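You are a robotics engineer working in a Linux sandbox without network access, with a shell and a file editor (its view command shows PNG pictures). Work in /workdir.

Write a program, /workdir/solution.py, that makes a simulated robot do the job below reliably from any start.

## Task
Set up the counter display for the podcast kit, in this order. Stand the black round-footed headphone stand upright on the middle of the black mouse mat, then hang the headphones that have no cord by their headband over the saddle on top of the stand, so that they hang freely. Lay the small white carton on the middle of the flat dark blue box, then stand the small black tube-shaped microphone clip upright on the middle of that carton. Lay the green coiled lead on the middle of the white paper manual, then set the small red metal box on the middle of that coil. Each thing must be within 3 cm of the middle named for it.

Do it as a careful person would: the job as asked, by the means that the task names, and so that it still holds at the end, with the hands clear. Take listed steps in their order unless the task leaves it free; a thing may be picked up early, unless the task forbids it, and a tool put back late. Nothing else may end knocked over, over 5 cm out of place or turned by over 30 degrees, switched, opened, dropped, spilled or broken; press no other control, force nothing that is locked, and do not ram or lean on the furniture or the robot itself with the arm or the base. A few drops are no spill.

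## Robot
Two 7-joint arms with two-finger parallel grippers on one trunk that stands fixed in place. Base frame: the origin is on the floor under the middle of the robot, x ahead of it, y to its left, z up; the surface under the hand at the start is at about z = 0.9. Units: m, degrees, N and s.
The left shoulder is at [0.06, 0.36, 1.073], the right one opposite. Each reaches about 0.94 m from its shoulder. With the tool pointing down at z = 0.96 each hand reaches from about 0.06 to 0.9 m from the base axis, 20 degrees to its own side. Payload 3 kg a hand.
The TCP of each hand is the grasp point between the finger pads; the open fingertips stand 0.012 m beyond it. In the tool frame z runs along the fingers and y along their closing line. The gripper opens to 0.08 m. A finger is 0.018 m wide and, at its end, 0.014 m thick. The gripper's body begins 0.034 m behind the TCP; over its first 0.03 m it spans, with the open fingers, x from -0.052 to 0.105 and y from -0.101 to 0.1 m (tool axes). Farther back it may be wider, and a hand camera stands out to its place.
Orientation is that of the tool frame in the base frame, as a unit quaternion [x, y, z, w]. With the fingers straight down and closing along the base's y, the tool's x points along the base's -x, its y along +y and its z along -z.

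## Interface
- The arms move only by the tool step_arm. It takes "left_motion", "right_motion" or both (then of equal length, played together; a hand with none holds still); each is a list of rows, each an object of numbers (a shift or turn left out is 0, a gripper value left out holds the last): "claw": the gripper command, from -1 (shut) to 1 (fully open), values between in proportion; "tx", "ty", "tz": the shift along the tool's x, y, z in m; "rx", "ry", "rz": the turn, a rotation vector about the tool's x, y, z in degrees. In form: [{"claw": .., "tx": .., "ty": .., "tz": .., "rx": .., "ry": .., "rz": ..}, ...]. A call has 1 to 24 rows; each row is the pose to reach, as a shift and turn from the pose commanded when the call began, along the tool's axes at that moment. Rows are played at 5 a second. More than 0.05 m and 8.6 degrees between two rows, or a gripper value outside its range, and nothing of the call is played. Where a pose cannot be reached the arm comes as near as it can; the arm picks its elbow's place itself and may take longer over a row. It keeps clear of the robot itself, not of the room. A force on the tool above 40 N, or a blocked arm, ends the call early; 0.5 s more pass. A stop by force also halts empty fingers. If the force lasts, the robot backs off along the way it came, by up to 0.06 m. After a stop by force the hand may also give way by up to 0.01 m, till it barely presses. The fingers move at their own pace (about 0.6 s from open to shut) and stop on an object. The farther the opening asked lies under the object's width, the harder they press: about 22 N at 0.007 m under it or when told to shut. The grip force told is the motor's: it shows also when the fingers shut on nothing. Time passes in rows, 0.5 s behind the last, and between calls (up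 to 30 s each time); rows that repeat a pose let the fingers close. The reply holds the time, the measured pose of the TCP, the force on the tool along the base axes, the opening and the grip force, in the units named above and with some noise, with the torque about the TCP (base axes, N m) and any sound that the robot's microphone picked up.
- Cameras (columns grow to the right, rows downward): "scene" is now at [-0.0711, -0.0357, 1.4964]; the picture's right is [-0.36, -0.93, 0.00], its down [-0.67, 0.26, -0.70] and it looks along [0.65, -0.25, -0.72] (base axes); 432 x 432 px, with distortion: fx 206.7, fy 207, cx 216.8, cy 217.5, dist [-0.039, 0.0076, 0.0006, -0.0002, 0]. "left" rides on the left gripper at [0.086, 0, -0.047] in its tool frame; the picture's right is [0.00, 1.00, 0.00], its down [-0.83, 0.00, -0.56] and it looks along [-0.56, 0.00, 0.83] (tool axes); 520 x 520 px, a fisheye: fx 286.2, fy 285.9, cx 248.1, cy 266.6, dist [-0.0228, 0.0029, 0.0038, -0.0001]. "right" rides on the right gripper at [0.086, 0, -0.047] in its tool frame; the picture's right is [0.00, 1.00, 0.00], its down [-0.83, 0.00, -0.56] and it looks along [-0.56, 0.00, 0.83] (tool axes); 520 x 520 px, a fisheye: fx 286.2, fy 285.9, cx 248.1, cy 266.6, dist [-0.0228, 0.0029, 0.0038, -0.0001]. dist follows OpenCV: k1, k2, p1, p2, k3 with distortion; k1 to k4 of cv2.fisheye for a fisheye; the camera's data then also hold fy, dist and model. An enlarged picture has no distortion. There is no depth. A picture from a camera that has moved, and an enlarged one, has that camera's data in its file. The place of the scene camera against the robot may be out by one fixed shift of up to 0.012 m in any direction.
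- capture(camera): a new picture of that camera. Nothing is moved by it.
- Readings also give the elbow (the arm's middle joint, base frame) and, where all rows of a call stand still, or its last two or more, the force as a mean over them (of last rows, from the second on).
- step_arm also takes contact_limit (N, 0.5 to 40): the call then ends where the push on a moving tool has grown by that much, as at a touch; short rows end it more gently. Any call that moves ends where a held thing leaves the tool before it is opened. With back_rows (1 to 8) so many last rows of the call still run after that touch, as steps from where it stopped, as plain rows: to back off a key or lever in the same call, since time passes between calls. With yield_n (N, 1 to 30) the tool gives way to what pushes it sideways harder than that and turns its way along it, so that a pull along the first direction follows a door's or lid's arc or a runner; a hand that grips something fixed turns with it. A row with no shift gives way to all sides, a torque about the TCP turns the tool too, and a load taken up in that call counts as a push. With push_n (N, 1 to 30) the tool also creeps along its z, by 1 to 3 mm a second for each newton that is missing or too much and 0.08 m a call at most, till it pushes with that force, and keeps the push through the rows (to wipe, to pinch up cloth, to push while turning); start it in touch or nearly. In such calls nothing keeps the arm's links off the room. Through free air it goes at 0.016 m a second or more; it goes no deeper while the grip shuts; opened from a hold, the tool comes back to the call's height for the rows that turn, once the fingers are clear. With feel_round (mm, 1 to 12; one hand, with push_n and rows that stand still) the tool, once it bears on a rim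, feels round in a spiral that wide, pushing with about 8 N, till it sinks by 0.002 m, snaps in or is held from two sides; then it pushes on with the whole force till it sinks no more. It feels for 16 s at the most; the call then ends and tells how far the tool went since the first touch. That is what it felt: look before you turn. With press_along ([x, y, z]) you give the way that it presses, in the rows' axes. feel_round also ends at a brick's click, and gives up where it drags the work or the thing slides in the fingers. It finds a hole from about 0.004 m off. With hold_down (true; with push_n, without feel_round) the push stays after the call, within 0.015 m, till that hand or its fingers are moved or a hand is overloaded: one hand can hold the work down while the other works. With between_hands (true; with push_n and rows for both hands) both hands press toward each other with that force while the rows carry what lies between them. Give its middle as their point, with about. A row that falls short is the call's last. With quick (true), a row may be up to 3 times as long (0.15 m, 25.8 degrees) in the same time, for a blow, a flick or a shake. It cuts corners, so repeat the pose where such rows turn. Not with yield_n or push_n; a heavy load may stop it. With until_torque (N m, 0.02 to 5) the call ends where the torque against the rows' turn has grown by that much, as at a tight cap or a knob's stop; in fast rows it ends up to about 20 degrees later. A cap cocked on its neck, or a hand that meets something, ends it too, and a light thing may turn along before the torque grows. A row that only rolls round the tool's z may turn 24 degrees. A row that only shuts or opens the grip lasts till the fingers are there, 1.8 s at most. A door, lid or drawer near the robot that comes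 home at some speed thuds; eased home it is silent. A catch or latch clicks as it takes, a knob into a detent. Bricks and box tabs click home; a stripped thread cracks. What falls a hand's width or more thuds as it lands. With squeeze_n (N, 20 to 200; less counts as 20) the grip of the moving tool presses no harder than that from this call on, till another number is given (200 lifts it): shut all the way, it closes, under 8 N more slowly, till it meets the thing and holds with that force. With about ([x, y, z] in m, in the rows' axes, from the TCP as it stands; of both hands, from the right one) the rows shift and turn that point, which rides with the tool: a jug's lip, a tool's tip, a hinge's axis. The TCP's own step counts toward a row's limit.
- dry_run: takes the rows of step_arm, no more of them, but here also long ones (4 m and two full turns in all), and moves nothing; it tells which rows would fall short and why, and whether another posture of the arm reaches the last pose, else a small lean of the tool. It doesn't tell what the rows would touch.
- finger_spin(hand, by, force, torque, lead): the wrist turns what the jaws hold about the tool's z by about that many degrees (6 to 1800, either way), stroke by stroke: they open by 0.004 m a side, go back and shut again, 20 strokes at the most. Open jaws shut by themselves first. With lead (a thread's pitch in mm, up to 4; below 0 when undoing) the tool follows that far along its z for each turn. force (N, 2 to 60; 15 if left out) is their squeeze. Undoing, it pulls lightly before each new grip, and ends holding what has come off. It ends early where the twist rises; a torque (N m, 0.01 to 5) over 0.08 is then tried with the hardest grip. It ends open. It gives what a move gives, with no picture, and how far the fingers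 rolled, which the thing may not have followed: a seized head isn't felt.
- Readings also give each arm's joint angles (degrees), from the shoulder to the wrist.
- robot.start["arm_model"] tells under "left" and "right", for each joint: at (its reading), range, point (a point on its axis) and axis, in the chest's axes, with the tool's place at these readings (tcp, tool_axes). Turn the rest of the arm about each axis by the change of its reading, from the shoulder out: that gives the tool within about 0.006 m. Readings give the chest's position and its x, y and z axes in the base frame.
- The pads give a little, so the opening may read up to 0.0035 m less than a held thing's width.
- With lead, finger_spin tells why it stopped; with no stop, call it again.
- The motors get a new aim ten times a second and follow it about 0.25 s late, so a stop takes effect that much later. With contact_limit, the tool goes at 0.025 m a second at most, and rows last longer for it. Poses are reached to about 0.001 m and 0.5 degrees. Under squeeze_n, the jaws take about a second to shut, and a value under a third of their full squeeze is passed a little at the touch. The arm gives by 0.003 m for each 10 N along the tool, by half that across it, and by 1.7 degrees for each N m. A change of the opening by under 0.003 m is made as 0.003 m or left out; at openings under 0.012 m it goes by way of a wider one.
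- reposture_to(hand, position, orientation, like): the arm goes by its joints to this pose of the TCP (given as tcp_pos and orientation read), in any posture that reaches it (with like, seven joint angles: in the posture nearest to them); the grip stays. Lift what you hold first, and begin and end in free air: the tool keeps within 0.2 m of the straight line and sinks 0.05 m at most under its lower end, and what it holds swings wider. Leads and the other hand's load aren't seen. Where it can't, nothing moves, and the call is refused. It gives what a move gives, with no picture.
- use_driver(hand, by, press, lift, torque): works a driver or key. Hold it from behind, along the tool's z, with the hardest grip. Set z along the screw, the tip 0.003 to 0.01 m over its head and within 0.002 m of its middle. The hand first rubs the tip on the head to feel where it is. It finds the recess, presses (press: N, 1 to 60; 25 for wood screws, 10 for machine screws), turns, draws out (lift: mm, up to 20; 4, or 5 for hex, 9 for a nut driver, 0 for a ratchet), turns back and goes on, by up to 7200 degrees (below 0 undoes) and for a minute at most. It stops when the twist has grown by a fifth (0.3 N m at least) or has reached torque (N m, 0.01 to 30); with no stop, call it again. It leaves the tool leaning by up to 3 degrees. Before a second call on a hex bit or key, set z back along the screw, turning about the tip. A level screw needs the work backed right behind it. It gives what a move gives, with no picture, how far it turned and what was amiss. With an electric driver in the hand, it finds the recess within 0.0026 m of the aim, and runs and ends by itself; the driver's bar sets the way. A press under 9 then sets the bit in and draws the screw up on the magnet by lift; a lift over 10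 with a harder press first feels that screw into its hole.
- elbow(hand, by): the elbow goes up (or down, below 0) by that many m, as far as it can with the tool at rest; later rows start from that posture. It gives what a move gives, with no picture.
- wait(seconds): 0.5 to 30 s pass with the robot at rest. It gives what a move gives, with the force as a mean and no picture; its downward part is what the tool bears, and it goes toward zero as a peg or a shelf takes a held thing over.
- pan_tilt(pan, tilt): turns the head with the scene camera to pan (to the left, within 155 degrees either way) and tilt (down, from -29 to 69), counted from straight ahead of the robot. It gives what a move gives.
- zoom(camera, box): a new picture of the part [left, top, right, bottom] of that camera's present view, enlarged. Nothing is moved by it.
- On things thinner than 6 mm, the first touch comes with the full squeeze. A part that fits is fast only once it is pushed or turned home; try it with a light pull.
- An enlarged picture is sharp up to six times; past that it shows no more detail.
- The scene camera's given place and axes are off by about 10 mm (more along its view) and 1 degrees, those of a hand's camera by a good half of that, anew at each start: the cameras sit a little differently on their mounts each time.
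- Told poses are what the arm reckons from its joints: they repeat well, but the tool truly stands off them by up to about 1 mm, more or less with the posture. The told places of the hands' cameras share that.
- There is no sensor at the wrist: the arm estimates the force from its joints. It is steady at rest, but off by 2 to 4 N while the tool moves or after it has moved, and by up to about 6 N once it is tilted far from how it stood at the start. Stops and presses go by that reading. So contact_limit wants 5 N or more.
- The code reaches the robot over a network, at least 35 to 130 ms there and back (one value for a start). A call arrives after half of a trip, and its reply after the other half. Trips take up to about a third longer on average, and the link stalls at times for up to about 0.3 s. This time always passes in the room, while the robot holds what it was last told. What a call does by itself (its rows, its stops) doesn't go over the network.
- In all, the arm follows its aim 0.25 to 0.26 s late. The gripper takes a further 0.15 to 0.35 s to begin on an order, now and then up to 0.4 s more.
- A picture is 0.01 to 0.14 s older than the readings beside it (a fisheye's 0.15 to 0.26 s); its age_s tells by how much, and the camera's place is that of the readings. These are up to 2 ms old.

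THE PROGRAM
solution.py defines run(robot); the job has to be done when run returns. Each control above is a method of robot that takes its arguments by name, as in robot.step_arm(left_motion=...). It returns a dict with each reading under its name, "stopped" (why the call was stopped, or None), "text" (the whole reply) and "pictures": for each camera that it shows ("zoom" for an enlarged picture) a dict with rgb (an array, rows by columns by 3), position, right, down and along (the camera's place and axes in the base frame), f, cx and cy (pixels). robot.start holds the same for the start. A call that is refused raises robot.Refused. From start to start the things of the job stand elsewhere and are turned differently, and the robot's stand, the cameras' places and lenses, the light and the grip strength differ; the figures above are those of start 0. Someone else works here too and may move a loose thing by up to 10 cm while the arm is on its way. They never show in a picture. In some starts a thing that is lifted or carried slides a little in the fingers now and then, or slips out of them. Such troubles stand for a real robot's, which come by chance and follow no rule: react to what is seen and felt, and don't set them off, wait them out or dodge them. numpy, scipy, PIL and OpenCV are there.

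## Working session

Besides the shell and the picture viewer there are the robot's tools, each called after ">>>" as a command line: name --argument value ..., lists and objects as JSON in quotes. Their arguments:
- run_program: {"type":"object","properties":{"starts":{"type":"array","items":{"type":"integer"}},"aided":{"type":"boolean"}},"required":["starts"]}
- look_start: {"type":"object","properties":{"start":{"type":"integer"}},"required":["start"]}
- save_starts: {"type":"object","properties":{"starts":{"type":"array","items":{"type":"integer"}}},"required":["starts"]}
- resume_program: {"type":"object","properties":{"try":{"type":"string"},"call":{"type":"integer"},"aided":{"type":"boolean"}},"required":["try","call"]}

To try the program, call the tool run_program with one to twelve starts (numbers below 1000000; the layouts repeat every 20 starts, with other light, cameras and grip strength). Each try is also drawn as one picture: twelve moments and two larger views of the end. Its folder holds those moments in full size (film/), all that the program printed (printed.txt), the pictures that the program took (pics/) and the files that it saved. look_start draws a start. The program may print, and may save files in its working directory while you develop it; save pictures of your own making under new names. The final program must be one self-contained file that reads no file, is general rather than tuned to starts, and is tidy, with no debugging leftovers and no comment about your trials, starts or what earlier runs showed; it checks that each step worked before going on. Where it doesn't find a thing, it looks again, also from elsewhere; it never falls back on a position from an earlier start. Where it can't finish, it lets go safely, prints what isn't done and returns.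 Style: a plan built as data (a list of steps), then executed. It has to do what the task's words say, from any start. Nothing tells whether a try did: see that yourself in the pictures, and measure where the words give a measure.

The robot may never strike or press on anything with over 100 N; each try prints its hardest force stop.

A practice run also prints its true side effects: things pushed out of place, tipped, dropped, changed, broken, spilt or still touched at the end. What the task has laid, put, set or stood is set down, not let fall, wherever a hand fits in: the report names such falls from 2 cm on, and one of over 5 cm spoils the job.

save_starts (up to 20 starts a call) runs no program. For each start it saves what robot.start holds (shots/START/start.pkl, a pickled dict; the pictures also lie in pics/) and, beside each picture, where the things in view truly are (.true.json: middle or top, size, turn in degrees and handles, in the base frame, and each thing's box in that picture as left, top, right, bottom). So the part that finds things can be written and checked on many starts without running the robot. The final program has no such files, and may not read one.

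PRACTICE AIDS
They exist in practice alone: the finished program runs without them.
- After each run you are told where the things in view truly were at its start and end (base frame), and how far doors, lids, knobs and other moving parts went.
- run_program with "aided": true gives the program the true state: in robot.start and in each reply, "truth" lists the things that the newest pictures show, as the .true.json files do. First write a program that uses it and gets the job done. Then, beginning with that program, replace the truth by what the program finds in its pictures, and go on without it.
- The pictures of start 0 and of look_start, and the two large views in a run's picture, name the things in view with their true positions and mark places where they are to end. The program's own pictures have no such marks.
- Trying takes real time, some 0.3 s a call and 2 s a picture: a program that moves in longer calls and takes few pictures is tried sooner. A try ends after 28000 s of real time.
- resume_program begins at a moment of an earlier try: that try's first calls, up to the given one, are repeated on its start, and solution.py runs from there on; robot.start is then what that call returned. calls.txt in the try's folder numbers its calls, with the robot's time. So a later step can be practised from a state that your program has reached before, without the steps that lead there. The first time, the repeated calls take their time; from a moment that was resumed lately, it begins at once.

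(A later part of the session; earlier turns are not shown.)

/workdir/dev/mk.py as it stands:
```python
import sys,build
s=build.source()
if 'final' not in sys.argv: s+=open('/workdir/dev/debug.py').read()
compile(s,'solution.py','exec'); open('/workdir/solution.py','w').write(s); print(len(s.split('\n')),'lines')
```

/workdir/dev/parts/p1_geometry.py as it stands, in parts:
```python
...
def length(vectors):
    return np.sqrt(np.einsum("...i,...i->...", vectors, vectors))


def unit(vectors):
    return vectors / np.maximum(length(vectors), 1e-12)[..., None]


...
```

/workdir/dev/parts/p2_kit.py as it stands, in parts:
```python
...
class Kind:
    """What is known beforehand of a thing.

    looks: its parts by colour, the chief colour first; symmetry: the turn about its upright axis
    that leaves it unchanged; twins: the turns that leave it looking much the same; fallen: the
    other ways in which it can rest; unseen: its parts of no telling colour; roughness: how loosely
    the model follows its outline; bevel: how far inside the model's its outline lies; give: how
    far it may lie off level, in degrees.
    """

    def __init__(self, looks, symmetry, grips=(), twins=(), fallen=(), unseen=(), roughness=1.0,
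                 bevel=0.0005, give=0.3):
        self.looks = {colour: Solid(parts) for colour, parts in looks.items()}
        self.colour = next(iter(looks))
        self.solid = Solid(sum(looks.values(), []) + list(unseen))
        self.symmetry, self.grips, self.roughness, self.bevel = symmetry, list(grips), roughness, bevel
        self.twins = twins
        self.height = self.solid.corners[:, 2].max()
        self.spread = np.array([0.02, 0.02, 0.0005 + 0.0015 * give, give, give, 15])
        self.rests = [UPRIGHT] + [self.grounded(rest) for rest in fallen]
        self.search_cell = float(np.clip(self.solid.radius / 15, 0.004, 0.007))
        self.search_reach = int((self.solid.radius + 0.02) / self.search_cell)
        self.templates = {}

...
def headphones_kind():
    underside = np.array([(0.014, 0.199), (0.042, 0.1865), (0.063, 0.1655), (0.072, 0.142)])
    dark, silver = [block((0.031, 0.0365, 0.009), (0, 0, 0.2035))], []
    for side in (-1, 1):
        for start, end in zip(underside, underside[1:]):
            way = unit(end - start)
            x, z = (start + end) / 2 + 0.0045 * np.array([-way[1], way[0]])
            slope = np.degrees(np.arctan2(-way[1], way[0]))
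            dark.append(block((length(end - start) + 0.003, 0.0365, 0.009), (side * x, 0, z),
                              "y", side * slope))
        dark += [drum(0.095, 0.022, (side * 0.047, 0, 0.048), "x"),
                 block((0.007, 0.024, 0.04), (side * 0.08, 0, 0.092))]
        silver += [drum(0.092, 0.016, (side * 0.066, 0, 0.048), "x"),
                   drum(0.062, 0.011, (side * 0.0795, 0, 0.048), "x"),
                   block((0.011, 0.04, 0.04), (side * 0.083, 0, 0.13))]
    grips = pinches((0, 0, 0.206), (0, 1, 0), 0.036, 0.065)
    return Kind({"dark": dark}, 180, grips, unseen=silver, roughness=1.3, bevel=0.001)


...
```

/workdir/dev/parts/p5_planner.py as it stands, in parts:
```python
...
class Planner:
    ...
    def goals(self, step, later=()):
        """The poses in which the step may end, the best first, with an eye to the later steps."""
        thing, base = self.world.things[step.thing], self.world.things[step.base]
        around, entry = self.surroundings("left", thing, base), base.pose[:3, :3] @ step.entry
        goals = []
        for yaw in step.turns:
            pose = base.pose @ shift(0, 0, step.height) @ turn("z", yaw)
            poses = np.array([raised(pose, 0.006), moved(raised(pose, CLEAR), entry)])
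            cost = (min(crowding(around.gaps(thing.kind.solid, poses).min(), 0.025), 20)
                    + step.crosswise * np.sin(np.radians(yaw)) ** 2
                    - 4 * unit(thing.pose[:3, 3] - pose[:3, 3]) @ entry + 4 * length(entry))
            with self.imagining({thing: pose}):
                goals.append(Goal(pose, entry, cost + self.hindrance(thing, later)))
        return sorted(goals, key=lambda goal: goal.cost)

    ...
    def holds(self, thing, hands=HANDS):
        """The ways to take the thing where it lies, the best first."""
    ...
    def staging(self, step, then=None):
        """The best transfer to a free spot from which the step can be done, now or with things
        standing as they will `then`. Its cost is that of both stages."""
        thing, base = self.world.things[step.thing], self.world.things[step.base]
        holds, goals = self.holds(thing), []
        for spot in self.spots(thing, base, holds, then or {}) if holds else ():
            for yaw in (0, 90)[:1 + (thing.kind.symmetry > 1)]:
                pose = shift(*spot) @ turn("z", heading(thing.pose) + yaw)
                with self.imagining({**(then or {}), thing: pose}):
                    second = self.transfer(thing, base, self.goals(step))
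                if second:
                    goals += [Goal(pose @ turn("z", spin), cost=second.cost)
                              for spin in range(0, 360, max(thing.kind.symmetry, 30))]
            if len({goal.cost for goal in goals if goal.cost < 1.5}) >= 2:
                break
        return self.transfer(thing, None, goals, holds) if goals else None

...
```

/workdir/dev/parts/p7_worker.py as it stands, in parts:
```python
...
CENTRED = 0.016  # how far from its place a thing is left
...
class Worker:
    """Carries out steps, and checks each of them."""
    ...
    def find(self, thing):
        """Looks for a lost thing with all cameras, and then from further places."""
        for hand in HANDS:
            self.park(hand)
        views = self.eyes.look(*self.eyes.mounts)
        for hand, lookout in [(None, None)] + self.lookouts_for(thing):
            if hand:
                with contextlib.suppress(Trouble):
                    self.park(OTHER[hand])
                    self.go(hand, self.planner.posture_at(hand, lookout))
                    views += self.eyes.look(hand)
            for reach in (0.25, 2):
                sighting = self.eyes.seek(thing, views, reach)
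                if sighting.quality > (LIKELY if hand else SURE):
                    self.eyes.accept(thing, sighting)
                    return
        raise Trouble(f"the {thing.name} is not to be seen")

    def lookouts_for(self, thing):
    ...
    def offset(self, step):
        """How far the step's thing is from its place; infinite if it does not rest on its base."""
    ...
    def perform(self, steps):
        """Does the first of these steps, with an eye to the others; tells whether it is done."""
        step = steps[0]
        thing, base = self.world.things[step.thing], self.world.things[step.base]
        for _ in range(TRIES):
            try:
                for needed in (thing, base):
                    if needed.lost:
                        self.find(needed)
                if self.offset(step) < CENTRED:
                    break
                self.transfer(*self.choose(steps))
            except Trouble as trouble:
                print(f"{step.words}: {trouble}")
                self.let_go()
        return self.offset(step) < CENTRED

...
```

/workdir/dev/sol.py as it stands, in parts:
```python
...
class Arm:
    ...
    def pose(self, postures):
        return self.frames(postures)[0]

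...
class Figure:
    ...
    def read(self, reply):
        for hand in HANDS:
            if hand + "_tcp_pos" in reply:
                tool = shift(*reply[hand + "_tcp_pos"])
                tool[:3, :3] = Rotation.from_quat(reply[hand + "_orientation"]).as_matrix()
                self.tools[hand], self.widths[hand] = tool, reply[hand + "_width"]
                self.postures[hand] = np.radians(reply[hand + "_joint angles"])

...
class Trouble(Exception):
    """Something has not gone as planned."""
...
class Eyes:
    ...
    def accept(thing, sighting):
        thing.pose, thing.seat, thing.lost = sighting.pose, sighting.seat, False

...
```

>>> run_program --starts '[0]' --aided true

```text
start 0: the program ran to its end; ended at 361 s after 139 calls; force stops 0; side effects: mic clip tipped; mic clip on the floor; picture: runs/008_start0/film.png
truly, at the start (base frame, m): headphone stand middle [0.524, 0.048, 1.011], turned 173.0 degrees; mouse mat middle [0.362, -0.203, 0.901], turned -48.0 degrees; spare headphones middle [0.371, -0.469, 1.004], turned 99.0 degrees; headphone stand saddle top [0.524, 0.048, 1.121], turned 173.0 degrees; microphone carton middle [0.631, -0.161, 0.93], turned 0.0 degrees; adapter box middle [0.745, -0.424, 0.925], turned 168.0 degrees; microphone clip middle [0.349, 0.101, 0.935], turned 75.0 degrees; coiled lead middle [0.74, -0.658, 0.915], turned 140.0 degrees; manual middle [0.447, -0.734, 0.907], turned 78.0 degrees; direct box middle [0.594, -0.572, 0.912], turned 80.0 degrees
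truly, at the end (base frame, m): headphone stand middle [0.361, -0.205, 1.014], turned 162.0 degrees; mouse mat middle [0.362, -0.203, 0.901], turned -48.0 degrees; spare headphones middle [0.416, 0.011, 0.937], turned 98.0 degrees; headphone stand saddle top [0.361, -0.204, 1.124], turned 162.0 degrees; microphone carton middle [0.631, -0.161, 0.93], turned 0.0 degrees; adapter box middle [0.745, -0.424, 0.925], turned 168.0 degrees; coiled lead middle [0.74, -0.658, 0.915], turned 140.0 degrees; manual middle [0.447, -0.734, 0.907], turned 78.0 degrees; direct box middle [0.594, -0.572, 0.912], turned 80.0 degrees; boom forearm middle [0.149, 0.595, 1.275], turned to -0.0 degrees (shut -40.0, open 60.0)
truly, parts that move: rear case latch turns from 0 (shut) to 80 (open) degrees: -0 at the start, -0 to -0 on the way, -0 at the end; boom forearm turns from -40 (shut) to 60 (open) degrees: -0 at the start, -0 to -0 on the way, -0 at the end; channel four level knob turns from 0 (shut) to 270 (open) degrees: 110 at the start, 110 to 110 on the way, 110 at the end; channel four bass knob turns from 0 (shut) to 270 (open) degrees: 70 at the start, 70 to 70 on the way, 70 at the end; channel four treble knob turns from 0 (shut) to 270 (open) degrees: 135 at the start, 135 to 135 on the way, 135 at the end; channel three level knob turns from 0 (shut) to 270 (open) degrees: 160 at the start, 160 to 160 on the way, 160 at the end; channel three bass knob turns from 0 (shut) to 270 (open) degrees: 110 at the start, 110 to 110 on the way, 110 at the end; channel three treble knob turns from 0 (shut) to 270 (open) degrees: 70 at the start, 70 to 70 on the way, 70 at the end
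ones over the stand's saddle: the headphones is not to be seen
[323.3 #125] reposture_to l dq 0 [0.38 0.32 1.42] w 0.0801 g 0.0 F [0.0, 0.1, 0.3] 
[323.3 #126] capture left frame 57
[323.3 #127] capture right frame 58
[323.3 #128] capture scene frame 59
[323.3 #128]   seek headphones 0.25 q 0.44 n 528 at [0.47  0.02  1.005] y97 t0 ERR 54 9 68 a0 (tilt 101) 1.2s
[323.3 #128]   seek headphones 2 q 0.49 n 470 at [0.28  0.039 1.024] y8 t0 ERR -136 28 87 a-90 (tilt 101) 2.6s
[330.1 #129] reposture_to l dq 3 [0.462 0.041 1.28 ] w 0.0801 g 0.0 F [0.5, -0.1, 1.3] 
[330.1 #130] capture left frame 60
[330.1 #130]   seek headphones 0.25 q 0.45 n 694 at [0.475 0.02  1.004] y96 t0 ERR 59 9 67 a-1 (tilt 101) 1.2s
[330.1 #130]   seek headphones 2 q 0.45 n 699 at [0.471 0.019 1.004] y98 t0 ERR 55 8 67 a0 (tilt 101) 2.0s
[336.0 #131] reposture_to l dq 0 [0.38 0.32 1.42] w 0.0801 g 0.0 F [0.3, 0.5, 1.0] 
[337.5 #132] reposture_to r dq 1 [ 0.458 -0.651  1.279] w 0.065 g 0.0 F [0.1, 0.6, 0.3] 
[337.5 #133] capture right frame 61
[337.5 #133]   seek headphones 0.25 q 0.45 n 696 at [0.475 0.019 1.004] y96 t0 ERR 59 8 67 a-1 (tilt 101) 1.1s
[337.5 #133]   seek headphones 2 q 0.45 n 699 at [0.471 0.019 1.004] y98 t0 ERR 55 8 67 a0 (tilt 101) 2.1s
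[343.1 #134] reposture_to r dq 1 [ 0.458 -0.3    1.28 ] w 0.065 g 0.1 F [-0.8, -0.8, 0.3] 
[343.1 #135] capture right frame 62
[343.1 #135]   seek headphones 0.25 q 0.46 n 815 at [0.471 0.019 1.005] y98 t0 ERR 55 8 68 a1 (tilt 101) 1.5s
[343.1 #135]   seek headphones 2 q 0.47 n 811 at [0.471 0.019 1.005] y97 t0 ERR 55 8 68 a0 (tilt 101) 3.8s
[351.1 #136] reposture_to r dq 1 [ 0.38 -0.5   1.42] w 0.065 g 0.1 F [-1.5, -0.6, 0.4] 
[353.5 #137] reposture_to l dq 2 [0.458 0.1   1.28 ] w 0.0801 g 0.0 F [-0.5, 1.1, 0.3] 
[353.5 #138] capture left frame 63
[353.5 #138]   seek headphones 0.25 q 0.45 n 975 at [0.471 0.019 1.005] y98 t0 ERR 55 8 68 a0 (tilt 101) 1.5s
[353.5 #138]   seek headphones 2 q 0.45 n 975 at [0.471 0.019 1.005] y98 t0 ERR 55 8 68 a0 (tilt 101) 2.9s
hang the headphones over the stand's saddle: the headphones is not to be seen
[353.5 #138] PERFORMED headphones False inf
[360.5 #139] reposture_to l dq 0 [0.381 0.32  1.42 ] w 0.0801 g 0.0 F [0.0, 0.6, 0.8] 
done: stand the headphone stand on the mouse mat
NOT DONE: hang the headphones over the stand's saddle
NOT DONE: lay the carton on the blue box
NOT DONE: stand the microphone clip on the carton
NOT DONE: lay the coiled lead on the manual
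NOT DONE: set the red box on the coil
```

```bash
cd /workdir; head -n 190 runs/008_start0/printed.txt | cut -c1-200
```

```text
[  2.3 #1] step_arm r rows 8 [ 0.36 -0.58  1.4 ] w 0.0801 g 0.1 F [-0.5, -1.0, 0.0] 
[  2.3 #2] capture right frame 0
[  5.0 #3] reposture_to r dq 1 [ 0.38 -0.5   1.42] w 0.0801 g 0.0 F [-1.4, -1.1, 0.1] 
[  5.0 #4] capture right frame 1
[  6.9 #5] reposture_to l dq 2 [0.38 0.15 1.42] w 0.0801 g 0.1 F [-0.2, 0.4, 2.0] 
[  6.9 #6] capture left frame 2
[ 10.3 #7] reposture_to l dq 0 [0.38 0.32 1.42] w 0.0801 g 0.1 F [0.3, -0.1, 1.7] 
[ 10.3 #8] capture left frame 3
[ 10.3 #9] capture scene frame 4
[ 10.3 #9] corner 0.2680000000000002 -1.0690000000000137 13.6s {'left': [1.1, -1.4, 7.9, -0.0, 0.2, -0.0], 'right': [0.4, 1.3, -8.4, -0.2, 0.3, -0.2], 'scene': [9.6, 5.0, -4.6, -0.1, -0.0, -0.0]}
[ 10.3 #9]    blue box q 0.90 n 1030 at [ 0.745 -0.424  0.924] y168 t0 ERR 0 0 -1 a1 (tilt 0)
[ 10.3 #9]    red box q 0.98 n 320 at [ 0.592 -0.571  0.911] y79 t0 ERR -2 1 -1 a0 (tilt 0)
[ 10.3 #9]    coil q 0.95 n 1807 at [ 0.739 -0.658  0.913] y137 t0 ERR -1 0 -2 a-3 (tilt 0)
[ 10.3 #9]    manual q 0.98 n 749 at [ 0.446 -0.733  0.91 ] y77 t2 ERR -1 1 3 a0 (tilt 3)
[ 10.3 #9]    carton q 0.99 n 906 at [ 0.632 -0.161  0.931] y0 t0 ERR 1 0 1 a0 (tilt 0)
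[ 10.3 #9]    mixer q 0.97 n 1157 at [0.622 0.3   0.924] y0 t0
[ 10.3 #9]    headphones q 0.97 n 1235 at [ 0.371 -0.469  1.003] y98 t0 ERR 0 0 -1 a0 (tilt 0)
[ 10.3 #9]    mat q 0.98 n 905 at [ 0.362 -0.202  0.901] y132 t0 ERR 0 1 0 a0 (tilt 0)
[ 10.3 #9]    stand q 0.99 n 1158 at [0.524 0.048 1.011] y173 t0 ERR 0 0 0 a0 (tilt 0)
[ 10.3 #9]    clip q 0.99 n 359 at [0.35  0.102 0.936] y2 t0 ERR 1 1 1 a0 (tilt 0)
[ 10.3 #9] CHOOSE stand -> mat right cost 0.0/0.8 lean 0 h 3 1.8s
[ 29.7 #10] reposture_to r dq 1 [0.524 0.044 1.243] w 0.0801 g 0.1 F [0.2, -1.1, 0.6] 
[ 29.7 #11] capture right frame 5
[ 29.7 #11]   follow stand close True  q 0.94 n 89 moved 1 mm 1 at [0.524 0.048 1.011] y174 t0 ERR 0 0 0 a1 (tilt 0) 0.0s
[ 32.6 #12] step_arm r rows 4 [0.524 0.044 1.172] w 0.0601 g 0.1 F [0.0, -0.2, 1.0] 
[ 32.6 #13] capture right frame 6
[ 32.6 #13]   follow stand close True  q 0.94 n 87 moved 1 mm 1 at [0.525 0.049 1.011] y173 t0 ERR 1 1 0 a0 (tilt 0) 0.0s
[ 33.8 #14] step_arm r rows 2 [0.524 0.046 1.16 ] w 0.0601 g 0.0 F [0.7, -0.5, 0.6] 
[ 36.2 #15] step_arm r rows 9 guard [0.524 0.045 1.117] w 0.0601 g 0.0 F [-0.2, -0.8, 0.3] 
[ 36.2 #16] capture right frame 7
[ 36.2 #16]   follow stand close True  q 0.94 n 84 moved 1 mm 0 at [0.524 0.048 1.011] y172 t0 ERR 0 0 0 a0 (tilt 0) 0.0s
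[ 38.3 #17] step_arm r rows 2 [0.524 0.045 1.117] w 0.026 g 21.7 F [-1.0, -1.2, 0.3] 
[ 42.2 #18] step_arm r rows 16 [ 0.36  -0.205  1.14 ] w 0.026 g 22.0 F [0.4, -1.1, -3.1] 
[ 42.2 #19] capture right frame 8
[ 42.2 #19]   held stand q 0.78 n 30 moved 0 mm 0 at [ 0.361 -0.202  1.034] y162 t0 ERR 0 0 0 a0 (tilt 0)
[ 42.2 #19]   follow mat close True  q 0.93 n 90 moved 2 mm 0 at [ 0.361 -0.202  0.902] y132 t0 ERR -1 1 1 a0 (tilt 0) 0.0s
[ 43.4 #20] step_arm r rows 2 [ 0.36  -0.207  1.135] w 0.026 g 22.7 F [0.0, -1.0, -3.3] 
[ 46.2 #21] step_arm r rows 14 guard [ 0.36  -0.206  1.121] w 0.026 g 22.0 F [-0.1, -0.6, -2.8] stopped in row 11 (right hand): the force on the tool changed by as much as was asked; the commanded pos
[ 46.2 #21]   lowered True dz 0.1
[ 48.1 #22] step_arm r rows 2 [ 0.36  -0.206  1.121] w 0.0598 g 0.0 F [-0.6, -0.5, 0.2] 
[ 50.3 #23] step_arm r rows 8 [ 0.359 -0.206  1.246] w 0.0598 g 0.1 F [-0.5, -0.2, 0.1] 
[ 50.3 #24] capture right frame 9
[ 50.3 #24]   follow stand close True  q 0.80 n 40 moved 2 mm 0 at [ 0.361 -0.205  1.014] y162 t0 ERR 0 0 0 a0 (tilt 0) 0.0s
[ 50.3 #24]   follow mat close True  q 0.94 n 110 moved 1 mm 0 at [ 0.361 -0.202  0.901] y132 t0 ERR -1 1 0 a0 (tilt 0) 0.0s
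[ 50.3 #24] PERFORMED stand True 0.0025
[ 50.3 #24] CHOOSE headphones -> counter right cost 0.0/1.5 lean 0 h 10 12.1s
[ 65.2 #25] reposture_to r dq 1 [ 0.371 -0.469  1.23 ] w 0.0598 g 0.0 F [0.3, -0.8, 0.6] 
[ 65.2 #26] capture right frame 10
[ 65.2 #26]   follow headphones close True  q 0.95 n 129 moved 2 mm 0 at [ 0.37  -0.468  1.004] y98 t0 ERR -1 1 0 a0 (tilt 0) 0.0s
[ 66.9 #27] step_arm r rows 4 [ 0.371 -0.467  1.16 ] w 0.065 g 0.0 F [-0.9, -0.2, 0.5] 
[ 66.9 #28] capture right frame 11
[ 66.9 #28]   follow headphones close True  q 0.93 n 108 moved 1 mm 0 at [ 0.37  -0.467  1.005] y99 t0 ERR -1 2 1 a0 (tilt 0) 0.1s
[ 68.2 #29] step_arm r rows 2 [ 0.37  -0.467  1.149] w 0.065 g 0.0 F [-1.3, -0.4, 1.1] 
[ 70.7 #30] step_arm r rows 9 guard [ 0.37  -0.467  1.106] w 0.065 g 0.1 F [-0.1, -1.1, 0.3] 
[ 70.7 #31] capture right frame 12
[ 70.7 #31]   follow headphones close True  q 0.92 n 86 moved 1 mm 1 at [ 0.37  -0.467  1.005] y99 t0 ERR -1 2 1 a1 (tilt 0) 0.0s
[ 73.0 #32] step_arm r rows 2 [ 0.37  -0.467  1.106] w 0.0359 g 22.0 F [-0.1, -1.1, 0.4] 
[ 78.6 #33] step_arm r rows 24 [0.598 0.022 1.205] w 0.0359 g 21.8 F [-1.5, -0.1, -3.2] 
[ 80.4 #34] step_arm r rows 6 [0.603 0.04  1.128] w 0.0359 g 21.4 F [-0.2, -0.1, -2.4] 
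[ 80.4 #35] capture right frame 13
[ 80.4 #35]   held headphones q 0.93 n 74 moved 0 mm 0 at [0.603 0.042 1.027] y99 t0 ERR 0 2 1 a0 (tilt 1)
[ 81.7 #36] step_arm r rows 2 [0.604 0.04  1.12 ] w 0.0359 g 22.4 F [-0.2, -0.1, -2.7] 
[ 84.7 #37] step_arm r rows 14 guard [0.602 0.04  1.106] w 0.0359 g 21.5 F [0.2, -0.4, -2.9] stopped in row 12 (right hand): the force on the tool changed by as much as was asked; the commanded pose n
[ 84.7 #37]   lowered True dz 0.5
[ 86.2 #38] step_arm r rows 2 [0.602 0.04  1.106] w 0.065 g 0.1 F [0.3, -0.4, -0.9] 
[ 88.4 #39] step_arm r rows 8 [0.603 0.04  1.231] w 0.065 g 0.1 F [-0.2, -0.8, 0.2] 
[ 88.4 #40] capture right frame 14
[ 88.4 #40]   seek headphones 0.13 q 0.54 n 205 at [0.469 0.02  1.005] y97 t0 ERR 53 9 68 a0 (tilt 101) 0.3s
[ 88.4 #40]   follow headphones close False LOST q 0.10 n 117 moved 0 mm 0 at [0.602 0.041 1.004] y98 t0 ERR 186 30 67 a1 (tilt 101) 0.3s
[ 88.4 #40]   seek clip 0.13 q 0.62 n 47 at [0.49  0.071 0.935] y5 t0 ERR 276 -36 152 a0 (tilt 128) 0.1s
[ 88.4 #40]   follow clip far False LOST q 0.14 n 46 moved 0 mm 0 at [0.35  0.102 0.936] y2 t0 ERR 136 -5 153 a0 (tilt 128) 0.1s
[ 92.2 #41] reposture_to r dq 1 [ 0.38 -0.5   1.42] w 0.065 g 0.1 F [-0.6, -0.3, -0.2]  heard: thud, thud
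[ 92.2 #42] capture left frame 15
[ 92.2 #43] capture right frame 16
[ 92.2 #44] capture scene frame 17
[ 92.2 #44]   seek headphones 0.25 q 0.45 n 520 at [0.47  0.02  1.005] y98 t0 ERR 54 9 68 a0 (tilt 101) 0.7s
[ 92.2 #44]   seek headphones 2 q 0.47 n 466 at [0.28  0.039 1.024] y8 t0 ERR -136 28 87 a-90 (tilt 101) 1.7s
[ 97.6 #45] reposture_to l dq 4 [0.462 0.04  1.28 ] w 0.0801 g 0.0 F [-0.5, 1.3, 1.3] 
[ 97.6 #46] capture left frame 18
[ 97.6 #46]   seek headphones 0.25 q 0.46 n 689 at [0.471 0.019 1.005] y98 t0 ERR 55 8 68 a0 (tilt 101) 1.1s
[ 97.6 #46]   seek headphones 2 q 0.46 n 688 at [0.471 0.019 1.005] y98 t0 ERR 55 8 68 a0 (tilt 101) 2.2s
[103.7 #47] reposture_to l dq 0 [0.38 0.32 1.42] w 0.0801 g 0.1 F [-0.3, -0.2, 1.6] 
[105.9 #48] reposture_to r dq 1 [ 0.458 -0.65   1.28 ] w 0.065 g 0.1 F [-0.7, -1.1, -0.2] 
[105.9 #49] capture right frame 19
[105.9 #49]   seek headphones 0.25 q 0.46 n 689 at [0.471 0.019 1.005] y98 t0 ERR 55 8 68 a0 (tilt 101) 1.0s
[105.9 #49]   seek headphones 2 q 0.46 n 688 at [0.471 0.019 1.005] y97 t0 ERR 55 8 68 a0 (tilt 101) 2.2s
[112.2 #50] reposture_to r dq 1 [ 0.458 -0.301  1.281] w 0.065 g 0.1 F [-1.7, -0.1, -0.2] 
[112.2 #51] capture right frame 20
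[112.2 #51]   seek headphones 0.25 q 0.47 n 806 at [0.471 0.019 1.005] y98 t0 ERR 55 8 68 a1 (tilt 101) 1.0s
[112.2 #51]   seek headphones 2 q 0.47 n 805 at [0.471 0.019 1.005] y97 t0 ERR 55 8 68 a0 (tilt 101) 2.3s
[118.2 #52] reposture_to r dq 2 [ 0.38 -0.5   1.42] w 0.065 g 0.1 F [-0.3, -0.5, 0.7] 
[120.6 #53] reposture_to l dq 2 [0.458 0.099 1.28 ] w 0.0801 g 0.0 F [0.7, 0.8, 0.9] 
[120.6 #54] capture left frame 21
[120.6 #54]   seek headphones 0.25 q 0.45 n 967 at [0.471 0.019 1.005] y98 t0 ERR 55 8 68 a0 (tilt 101) 2.1s
[120.6 #54]   seek headphones 2 q 0.45 n 967 at [0.471 0.019 1.005] y98 t0 ERR 55 8 68 a0 (tilt 101) 3.6s
hang the headphones over the stand's saddle: the headphones is not to be seen
[128.8 #55] reposture_to l dq 0 [0.38 0.32 1.42] w 0.0801 g 0.0 F [0.5, -0.3, 0.3] 
[128.8 #56] capture left frame 22
[128.8 #57] capture right frame 23
[128.8 #58] capture scene frame 24
[128.8 #58]   seek headphones 0.25 q 0.45 n 531 at [0.47  0.02  1.005] y98 t0 ERR 54 9 68 a0 (tilt 101) 1.0s
[128.8 #58]   seek headphones 2 q 0.47 n 466 at [0.28  0.039 1.024] y8 t0 ERR -136 28 87 a-90 (tilt 101) 2.7s
[135.7 #59] reposture_to l dq 3 [0.462 0.04  1.28 ] w 0.0801 g 0.1 F [-0.1, 0.5, 2.1] 
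[135.7 #60] capture left frame 25
[135.7 #60]   seek headphones 0.25 q 0.45 n 698 at [0.471 0.019 1.005] y98 t0 ERR 55 8 68 a1 (tilt 101) 1.1s
[135.7 #60]   seek headphones 2 q 0.45 n 700 at [0.471 0.019 1.005] y98 t0 ERR 55 8 68 a0 (tilt 101) 2.0s
[141.5 #61] reposture_to l dq 0 [0.38 0.32 1.42] w 0.0801 g 0.1 F [-0.1, 0.4, 1.8] 
[143.7 #62] reposture_to r dq 1 [ 0.458 -0.65   1.28 ] w 0.065 g 0.1 F [-0.4, -1.1, 0.3] 
[143.7 #63] capture right frame 26
[143.7 #63]   seek headphones 0.25 q 0.45 n 698 at [0.471 0.019 1.005] y98 t0 ERR 55 8 68 a1 (tilt 101) 0.9s
[143.7 #63]   seek headphones 2 q 0.45 n 700 at [0.471 0.019 1.005] y98 t0 ERR 55 8 68 a0 (tilt 101) 1.8s
[149.3 #64] reposture_to r dq 1 [ 0.459 -0.3    1.28 ] w 0.065 g 0.2 F [0.6, -0.4, -0.1] 
[149.3 #65] capture right frame 27
[149.3 #65]   seek headphones 0.25 q 0.46 n 820 at [0.471 0.019 1.005] y98 t0 ERR 55 8 68 a1 (tilt 101) 1.7s
[149.3 #65]   seek headphones 2 q 0.47 n 817 at [0.471 0.019 1.005] y98 t0 ERR 55 8 68 a0 (tilt 101) 2.6s
[156.6 #66] reposture_to r dq 1 [ 0.38 -0.5   1.42] w 0.065 g 0.1 F [0.5, -0.1, -0.4] 
[159.0 #67] reposture_to l dq 1 [0.458 0.1   1.28 ] w 0.0801 g 0.0 F [-0.4, 0.9, 0.1] 
[159.0 #68] capture left frame 28
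[159.0 #68]   seek headphones 0.25 q 0.45 n 979 at [0.471 0.019 1.005] y98 t0 ERR 55 8 68 a0 (tilt 101) 1.9s
[159.0 #68]   seek headphones 2 q 0.45 n 979 at [0.471 0.019 1.005] y98 t0 ERR 55 8 68 a0 (tilt 101) 2.4s
hang the headphones over the stand's saddle: the headphones is not to be seen
[165.9 #69] reposture_to l dq 0 [0.38 0.32 1.42] w 0.0801 g 0.0 F [-1.6, -0.1, 0.1] 
[165.9 #70] capture left frame 29
[165.9 #71] capture right frame 30
[165.9 #72] capture scene frame 31
[165.9 #72]   seek headphones 0.25 q 0.44 n 532 at [0.47  0.02  1.005] y98 t0 ERR 54 9 68 a0 (tilt 101) 0.8s
[165.9 #72]   seek headphones 2 q 0.48 n 466 at [0.281 0.039 1.024] y8 t0 ERR -135 28 87 a-90 (tilt 101) 1.9s
[171.8 #73] reposture_to l dq 3 [0.462 0.04  1.28 ] w 0.0801 g 0.0 F [0.4, 0.1, 0.4] 
[171.8 #74] capture left frame 32
[171.8 #74]   seek headphones 0.25 q 0.45 n 701 at [0.471 0.02  1.005] y98 t0 ERR 55 9 68 a0 (tilt 101) 1.5s
[171.8 #74]   seek headphones 2 q 0.46 n 699 at [0.471 0.02  1.004] y98 t0 ERR 55 9 67 a0 (tilt 101) 3.0s
[179.0 #75] reposture_to l dq 0 [0.38 0.32 1.42] w 0.0801 g 0.1 F [0.2, 0.2, 1.1] 
[181.2 #76] reposture_to r dq 0 [ 0.458 -0.649  1.281] w 0.065 g 0.1 F [0.1, -1.1, -0.4] 
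[181.2 #77] capture right frame 33
[181.2 #77]   seek headphones 0.25 q 0.45 n 701 at [0.471 0.02  1.005] y98 t0 ERR 55 9 68 a0 (tilt 101) 0.9s
[181.2 #77]   seek headphones 2 q 0.46 n 699 at [0.471 0.02  1.004] y98 t0 ERR 55 9 67 a0 (tilt 101) 2.7s
[187.8 #78] reposture_to r dq 0 [ 0.458 -0.301  1.28 ] w 0.065 g 0.1 F [-0.7, -0.2, 0.1] 
[187.8 #79] capture right frame 34
[187.8 #79]   seek headphones 0.25 q 0.46 n 812 at [0.471 0.02  1.005] y98 t0 ERR 55 9 68 a1 (tilt 101) 1.6s
[187.8 #79]   seek headphones 2 q 0.47 n 812 at [0.471 0.02  1.004] y98 t0 ERR 55 9 67 a0 (tilt 101) 3.1s
[195.2 #80] reposture_to r dq 1 [ 0.38 -0.5   1.42] w 0.065 g 0.0 F [0.2, -0.5, -0.3] 
[197.7 #81] reposture_to l dq 2 [0.458 0.099 1.28 ] w 0.0801 g 0.1 F [-0.4, 1.5, 0.1] 
[197.7 #82] capture left frame 35
[197.7 #82]   seek headphones 0.25 q 0.45 n 979 at [0.474 0.02  1.004] y97 t0 ERR 58 9 67 a-1 (tilt 101) 2.1s
[197.7 #82]   seek headphones 2 q 0.45 n 973 at [0.471 0.02  1.004] y98 t0 ERR 55 9 67 a0 (tilt 101) 3.5s
hang the headphones over the stand's saddle: the headphones is not to be seen
[205.9 #83] reposture_to l dq 0 [0.38 0.32 1.42] w 0.0801 g 0.1 F [0.3, 0.8, -0.1] 
[205.9 #84] capture left frame 36
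[205.9 #85] capture right frame 37
[205.9 #86] capture scene frame 38
[205.9 #86]   seek headphones 0.25 q 0.45 n 529 at [0.47  0.02  1.005] y97 t0 ERR 54 9 68 a0 (tilt 101) 1.2s
[205.9 #86]   seek headphones 2 q 0.49 n 469 at [0.28  0.039 1.024] y8 t0 ERR -136 28 87 a-90 (tilt 101) 2.4s
[212.6 #87] reposture_to l dq 3 [0.462 0.041 1.28 ] w 0.0801 g 0.1 F [-0.5, 1.3, 0.7] 
[212.6 #88] capture left frame 39
[212.6 #88]   seek headphones 0.25 q 0.45 n 694 at [0.474 0.019 1.004] y97 t0 ERR 58 8 67 a-1 (tilt 101) 1.7s
[212.6 #88]   seek headphones 2 q 0.45 n 698 at [0.471 0.019 1.004] y97 t0 ERR 55 8 67 a0 (tilt 101) 3.3s
[220.2 #89] reposture_to l dq 0 [0.38 0.32 1.42] w 0.0801 g 0.1 F [0.5, 1.1, 0.8] 
[221.7 #90] reposture_to r dq 2 [ 0.458 -0.65   1.28 ] w 0.065 g 0.0 F [-1.3, -1.0, -0.3] 
[221.7 #91] capture right frame 40
[221.7 #91]   seek headphones 0.25 q 0.45 n 695 at [0.474 0.019 1.004] y97 t0 ERR 58 8 67 a-1 (tilt 101) 1.5s
[221.7 #91]   seek headphones 2 q 0.45 n 698 at [0.471 0.019 1.004] y97 t0 ERR 55 8 67 a0 (tilt 101) 2.8s
[228.3 #92] reposture_to r dq 1 [ 0.458 -0.3    1.28 ] w 0.065 g 0.0 F [-0.9, -1.5, -0.5] 
[228.3 #93] capture right frame 41
[228.3 #93]   seek headphones 0.25 q 0.46 n 813 at [0.47  0.019 1.005] y98 t0 ERR 54 8 68 a0 (tilt 101) 1.6s
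[228.3 #93]   seek headphones 2 q 0.47 n 807 at [0.471 0.019 1.005] y97 t0 ERR 55 8 68 a0 (tilt 101) 2.8s
[235.3 #94] reposture_to r dq 1 [ 0.38  -0.501  1.42 ] w 0.065 g 0.1 F [-0.2, -0.5, 0.2] 
[237.7 #95] reposture_to l dq 1 [0.458 0.099 1.28 ] w 0.0801 g 0.1 F [0.0, 0.8, 1.6] 
[237.7 #96] capture left frame 42
[237.7 #96]   seek headphones 0.25 q 0.45 n 971 at [0.471 0.019 1.005] y98 t0 ERR 55 8 68 a0 (tilt 101) 1.6s
[237.7 #96]   seek headphones 2 q 0.45 n 973 at [0.47  0.019 1.005] y98 t0 ERR 54 8 68 a1 (tilt 101) 3.1s
hang the headphones over the stand's saddle: the headphones is not to be seen
[244.9 #97] reposture_to l dq 0 [0.38 0.32 1.42] w 0.0801 g 0.1 F [-0.3, 1.2, 1.0] 
[244.9 #98] capture left frame 43
[244.9 #99] capture right frame 44
[244.9 #100] capture scene frame 45
[244.9 #100]   seek headphones 0.25 q 0.44 n 528 at [0.47  0.02  1.005] y98 t0 ERR 54 9 68 a0 (tilt 101) 1.0s
[244.9 #100]   seek headphones 2 q 0.48 n 463 at [0.281 0.039 1.024] y8 t0 ERR -135 28 87 a-90 (tilt 101) 2.7s
[251.7 #101] reposture_to l dq 2 [0.462 0.04  1.28 ] w 0.0801 g 0.0 F [-0.7, 0.7, 0.1] 
[251.7 #102] capture left frame 46
[251.7 #102]   seek headphones 0.25 q 0.45 n 695 at [0.474 0.019 1.004] y97 t0 ERR 58 8 67 a-1 (tilt 101) 1.3s
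[251.7 #102]   seek headphones 2 q 0.45 n 698 at [0.471 0.019 1.005] y98 t0 ERR 55 8 68 a0 (tilt 101) 2.6s
[258.4 #103] reposture_to l dq 0 [0.38 0.32 1.42] w 0.0801 g 0.1 F [-0.7, 1.1, 2.1] 
[260.6 #104] reposture_to r dq 1 [ 0.458 -0.648  1.281] w 0.065 g 0.1 F [0.0, -2.0, -0.1] 
[260.6 #105] capture right frame 47
[260.6 #105]   seek headphones 0.25 q 0.45 n 698 at [0.474 0.019 1.004] y97 t0 ERR 58 8 67 a-1 (tilt 101) 1.5s
[260.6 #105]   seek headphones 2 q 0.45 n 698 at [0.471 0.019 1.005] y98 t0 ERR 55 8 68 a0 (tilt 101) 2.9s
[268.2 #106] reposture_to r dq 1 [ 0.458 -0.3    1.28 ] w 0.065 g 0.0 F [0.2, -0.3, -0.1] 
[268.2 #107] capture right frame 48
[268.2 #107]   seek headphones 0.25 q 0.46 n 815 at [0.471 0.019 1.005] y98 t0 ERR 55 8 68 a1 (tilt 101) 1.5s
[268.2 #107]   seek headphones 2 q 0.46 n 813 at [0.471 0.019 1.005] y98 t0 ERR 55 8 68 a0 (tilt 101) 2.9s
```

View /workdir/runs/008_start0/film.png

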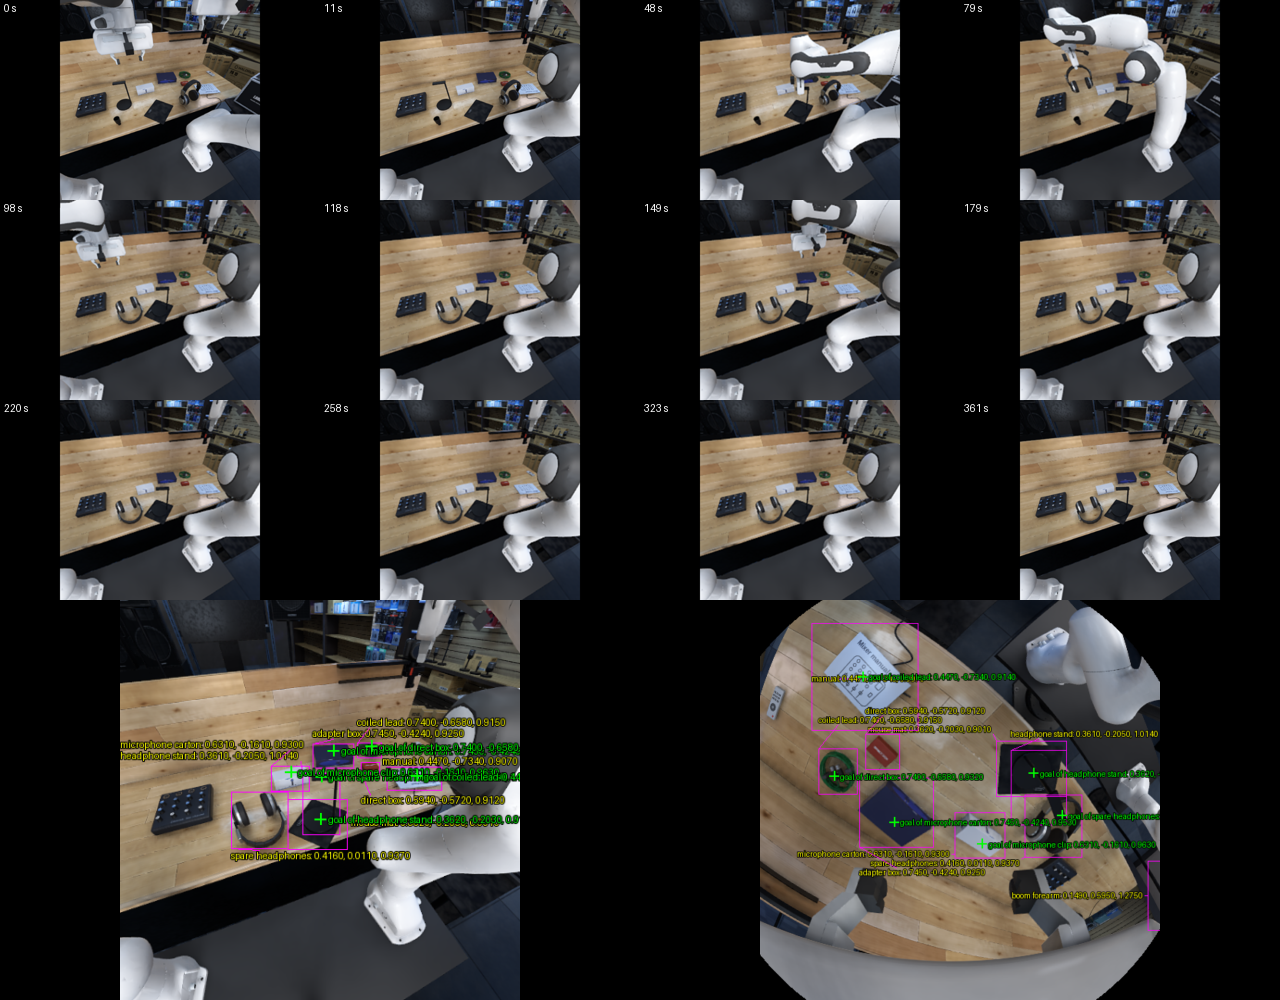

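```bash
cd /workdir/dev/parts; cat > ../ed.py <<'E'
def sub(f,a,b,n=1):
    f='/workdir/dev/parts/'+f; s=open(f).read(); assert s.count(a)>=1,(f,a); assert n!=1 or s.count(a)==1,('multi',f,a); open(f,'w').write(s.replace(a,b))
E
cd ..; python - <<'E'
from ed import sub
sub('p2_kit.py','''    far it may lie off level, in degrees.''','''    far it may lie off level, in degrees; topples: it would not stay upright if it were set down.''')
sub('p2_kit.py','bevel=0.0005, give=0.3):','bevel=0.0005, give=0.3, topples=False):')
sub('p2_kit.py','self.twins = twins','self.twins, self.topples = twins, topples')
sub('p2_kit.py','unseen=silver, roughness=1.3, bevel=0.001)','unseen=silver, roughness=1.3, bevel=0.001, topples=True)')
sub('p5_planner.py','holds, goals = self.holds(thing), []','holds, goals = [] if thing.kind.topples else self.holds(thing), []')
sub('p5_planner.py','''- 4 * unit(thing.pose[:3, 3] - pose[:3, 3]) @ entry + 4 * length(entry))''','''+ 12 * (length(entry) - unit(thing.pose[:3, 3] - pose[:3, 3]) @ entry))''')
E
python t_plan.py 0 >/dev/null; (python t_plan.py 0 1 2 3 4 5 6 7 8 9 > /tmp/a.txt &  sleep 2; python t_plan.py 10 11 12 13 14 15 16 17 18 19 > /tmp/b.txt; wait); cat /tmp/a.txt /tmp/b.txt
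```

```text
0  | stan r 0.0/0.9 l0 h3 3+0s | head r 0.0/0.9 l0 h3 2+0s | cart r 0.0/0.6 l0 h3 2+1s | clip r 0.1/1.2 l0 h3 0+1s | coil r 0.0/0.2 l0 h5 0+0s | red  r 0.0/1.0 l0 h3 0+1s
1  | stan l 0.0/0.2 l0 h3 2+0s | head r 0.0/0.6 l0 h3 2+0s | cart l 0.0/1.2 l0 h3 2+1s | clip l 0.2/1.1 l14 h3 0+1s | coil r 0.8/1.5 l14 h3 0+1s | red  r 0.4/1.3 l0 h3 0+1s
2  | stan l 0.0/0.3 l0 h3 6+1s | head r 0.0/0.7 l0 h3 3+0s | cart r 0.0/3.7 l0 h3 4+2s | clip r 0.0/3.4 l0 h3 0+3s | coil r 0.2/0.3 l0 h3 0+0s | red  r 4.6/6.0 l0 h10 0+1s
3  | stan l 0.0/1.0 l0 h3 5+0s | head r 0.0/0.8 l0 h3 6+0s | cart l 1.1/6.1 l14 h3 5+2s | clip r 0.1/4.4 l14 h3 0+2s | coil r 0.1/0.4 l14 h3 0+0s | red  r 3.8/4.8 l0 h5 0+1s
4  | stan l 0.0/0.5 l0 h3 1+0s | head r 0.0/0.7 l0 h3 1+0s | cart l 0.0/0.8 l0 h3 1+0s | clip l 0.0/0.5 l0 h3 0+0s | coil r 0.1/1.0 l14 h3 0+0s | red  r 0.2/1.7 l14 h3 0+0s
5  | stan l 0.0/2.8 l0 h3 4+1s | head r 0.2/2.7 l14 h3 3+0s | cart r 2.9/5.7 l16 h7 3+3s | clip r 0.2/2.5 l14 h3 0+2s | coil r 0.2/0.7 l14 h5 0+0s | red  r 0.0/0.9 l0 h3 0+0s
6  | stan l 0.0/0.5 l0 h3 2+0s | head r 0.1/0.6 l0 h3 2+0s | cart r 0.0/2.0 l0 h7 2+1s | clip r 0.1/2.0 l14 h3 0+1s | coil r 0.2/0.4 l0 h3 0+0s | red  r 1.4/2.3 l14 h3 0+0s
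7  | stan r 0.0/0.5 l0 h3 3+1s | head r 0.0/0.6 l0 h3 3+0s | cart r 0.0/2.2 l0 h3 3+1s | clip r 0.1/3.0 l0 h13 0+3s | coil r 0.0/0.2 l0 h3 0+0s | red  r 1.5/2.7 l30 h3 0+0s
8  | stan l 0.0/0.9 l0 h3 2+1s | head r 0.0/1.1 l0 h3 2+0s | cart r 0.0/1.3 l0 h5 2+1s | clip RELAY(3.2) l 0.1/1.0 l14 h3 r 0.1/1.3 l14 h3 0+6s | coil r 0.0/0.1 l0 h3 0+0s | red  r 0.7/1.8 l14 h3 0+0s
9  | stan l 0.0/0.5 l0 h3 1+0s | head r 0.0/0.7 l0 h3 1+0s | cart r 0.3/1.0 l0 h3 1+1s | clip r 0.1/0.5 l0 h3 0+1s | coil r 0.0/0.1 l0 h3 0+0s | red  r 0.1/1.2 l14 h3 0+0s
10  | stan l 0.0/1.0 l0 h3 2+0s | head r 0.0/0.8 l0 h3 1+0s | cart l 0.2/1.4 l14 h3 1+0s | clip r 0.6/1.3 l30 h3 0+1s | coil r 0.0/0.1 l0 h3 0+0s | red  r 0.0/1.0 l0 h3 0+0s
11  | stan l 0.0/0.7 l0 h7 3+0s | head l 0.0/0.4 l0 h3 3+0s | cart RELAY(inf) l 0.0/1.7 l0 h13 r 0.2/1.6 l14 h3 3+4s | clip r 0.1/2.7 l14 h17 0+6s | coil r 0.0/0.1 l0 h3 0+0s | red  r 0.8/2.0 l0 h3 0+0s
12  | stan l 0.0/0.8 l0 h3 1+0s | head r 0.0/0.7 l0 h3 1+0s | cart r 1.3/2.1 l14 h5 1+0s | clip l 1.8/2.5 l45 h3 0+0s | coil r 0.0/0.2 l0 h3 0+0s | red  r 0.0/1.1 l0 h3 0+0s
13  | stan l 0.0/0.6 l0 h3 1+0s | head r 0.0/0.5 l0 h3 1+0s | cart l 0.0/0.9 l0 h3 1+1s | clip l 0.3/1.0 l14 h3 0+1s | coil r 0.0/0.3 l0 h3 0+0s | red  r 0.1/1.3 l0 h3 0+1s
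14  | stan l 0.0/0.3 l0 h3 1+0s | head r 0.0/0.6 l0 h3 1+0s | cart RELAY(4.7) l 0.1/2.3 l0 h10 r 0.0/1.1 l0 h10 1+3s | clip r 0.1/0.6 l14 h3 0+1s | coil r 0.0/0.1 l0 h3 0+0s | red  r 0.0/1.1 l0 h3 0+0s
15  | stan l 0.0/0.4 l0 h3 1+0s | head l 0.0/0.4 l0 h3 1+0s | cart r 1.1/1.6 l14 h3 1+0s | clip l 0.6/2.1 l30 h13 0+5s | coil r 0.0/0.1 l0 h3 0+0s | red  r 0.1/1.4 l0 h3 0+1s
16  | stan l 0.0/0.8 l0 h3 5+0s | head r 0.0/0.7 l0 h3 5+0s | cart r 0.0/6.6 l0 h7 5+2s | clip r 0.8/7.5 l30 h3 0+2s | coil NONE!! 0+0s | red  r 0.0/0.8 l0 h3 0+1s
17  | stan EARLY carton l 0.9/2.5 l0 h7 l 0.0/0.4 l0 h3 6+0s | head r 0.1/0.7 l0 h3 1+0s | cart l 0.1/0.7 l14 h3 1+0s | clip r 0.6/1.2 l30 h3 0+0s | coil r 0.0/0.1 l0 h3 0+0s | red  r 0.0/0.9 l0 h3 0+0s
18  | stan r 0.0/0.4 l0 h3 1+0s | head r 0.1/0.5 l0 h3 1+0s | cart r 0.5/1.4 l14 h7 1+0s | clip r 0.0/0.4 l0 h3 0+1s | coil r 0.2/0.5 l0 h5 0+0s | red  r 0.0/1.0 l0 h3 0+1s
19  | stan r 0.0/0.2 l0 h3 1+0s | head r 0.0/0.7 l0 h3 1+0s | cart r 0.0/0.7 l0 h7 1+0s | clip r 0.1/0.5 l0 h3 0+0s | coil r 0.0/0.2 l0 h3 0+0s | red  r 0.0/0.8 l0 h3 0+0s
```

```bash
cd /workdir/dev; python - <<'E'
from ed import sub
sub('p7_worker.py','''                for needed in (thing, base):
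                    if needed.lost:
                        self.find(needed)
                if self.offset(step) < CENTRED:
                    break
''','''                if not (self.find(thing) and self.find(base)) or self.offset(step) < CENTRED:
                    break
''')
sub('p7_worker.py','''        """Looks for a lost thing with all cameras, and then from further places."""
''','''        """Looks for a lost thing with all cameras, then from further places; tells whether it is found."""
        if not thing.lost:
            return True
''')
sub('p7_worker.py','''                    self.eyes.accept(thing, sighting)
                    return
        raise Trouble(f"the {thing.name} is not to be seen")''','''                    self.eyes.accept(thing, sighting)
                    return True
        print(f"the {thing.name} is not to be seen")
        return False''')
E
cat >> debug.py <<'E'
_perform=Worker.perform
Worker.perform=lambda self,steps:(_perform(self,steps),True)[1]
E
python mk.py
```

```text
1932 lines
```

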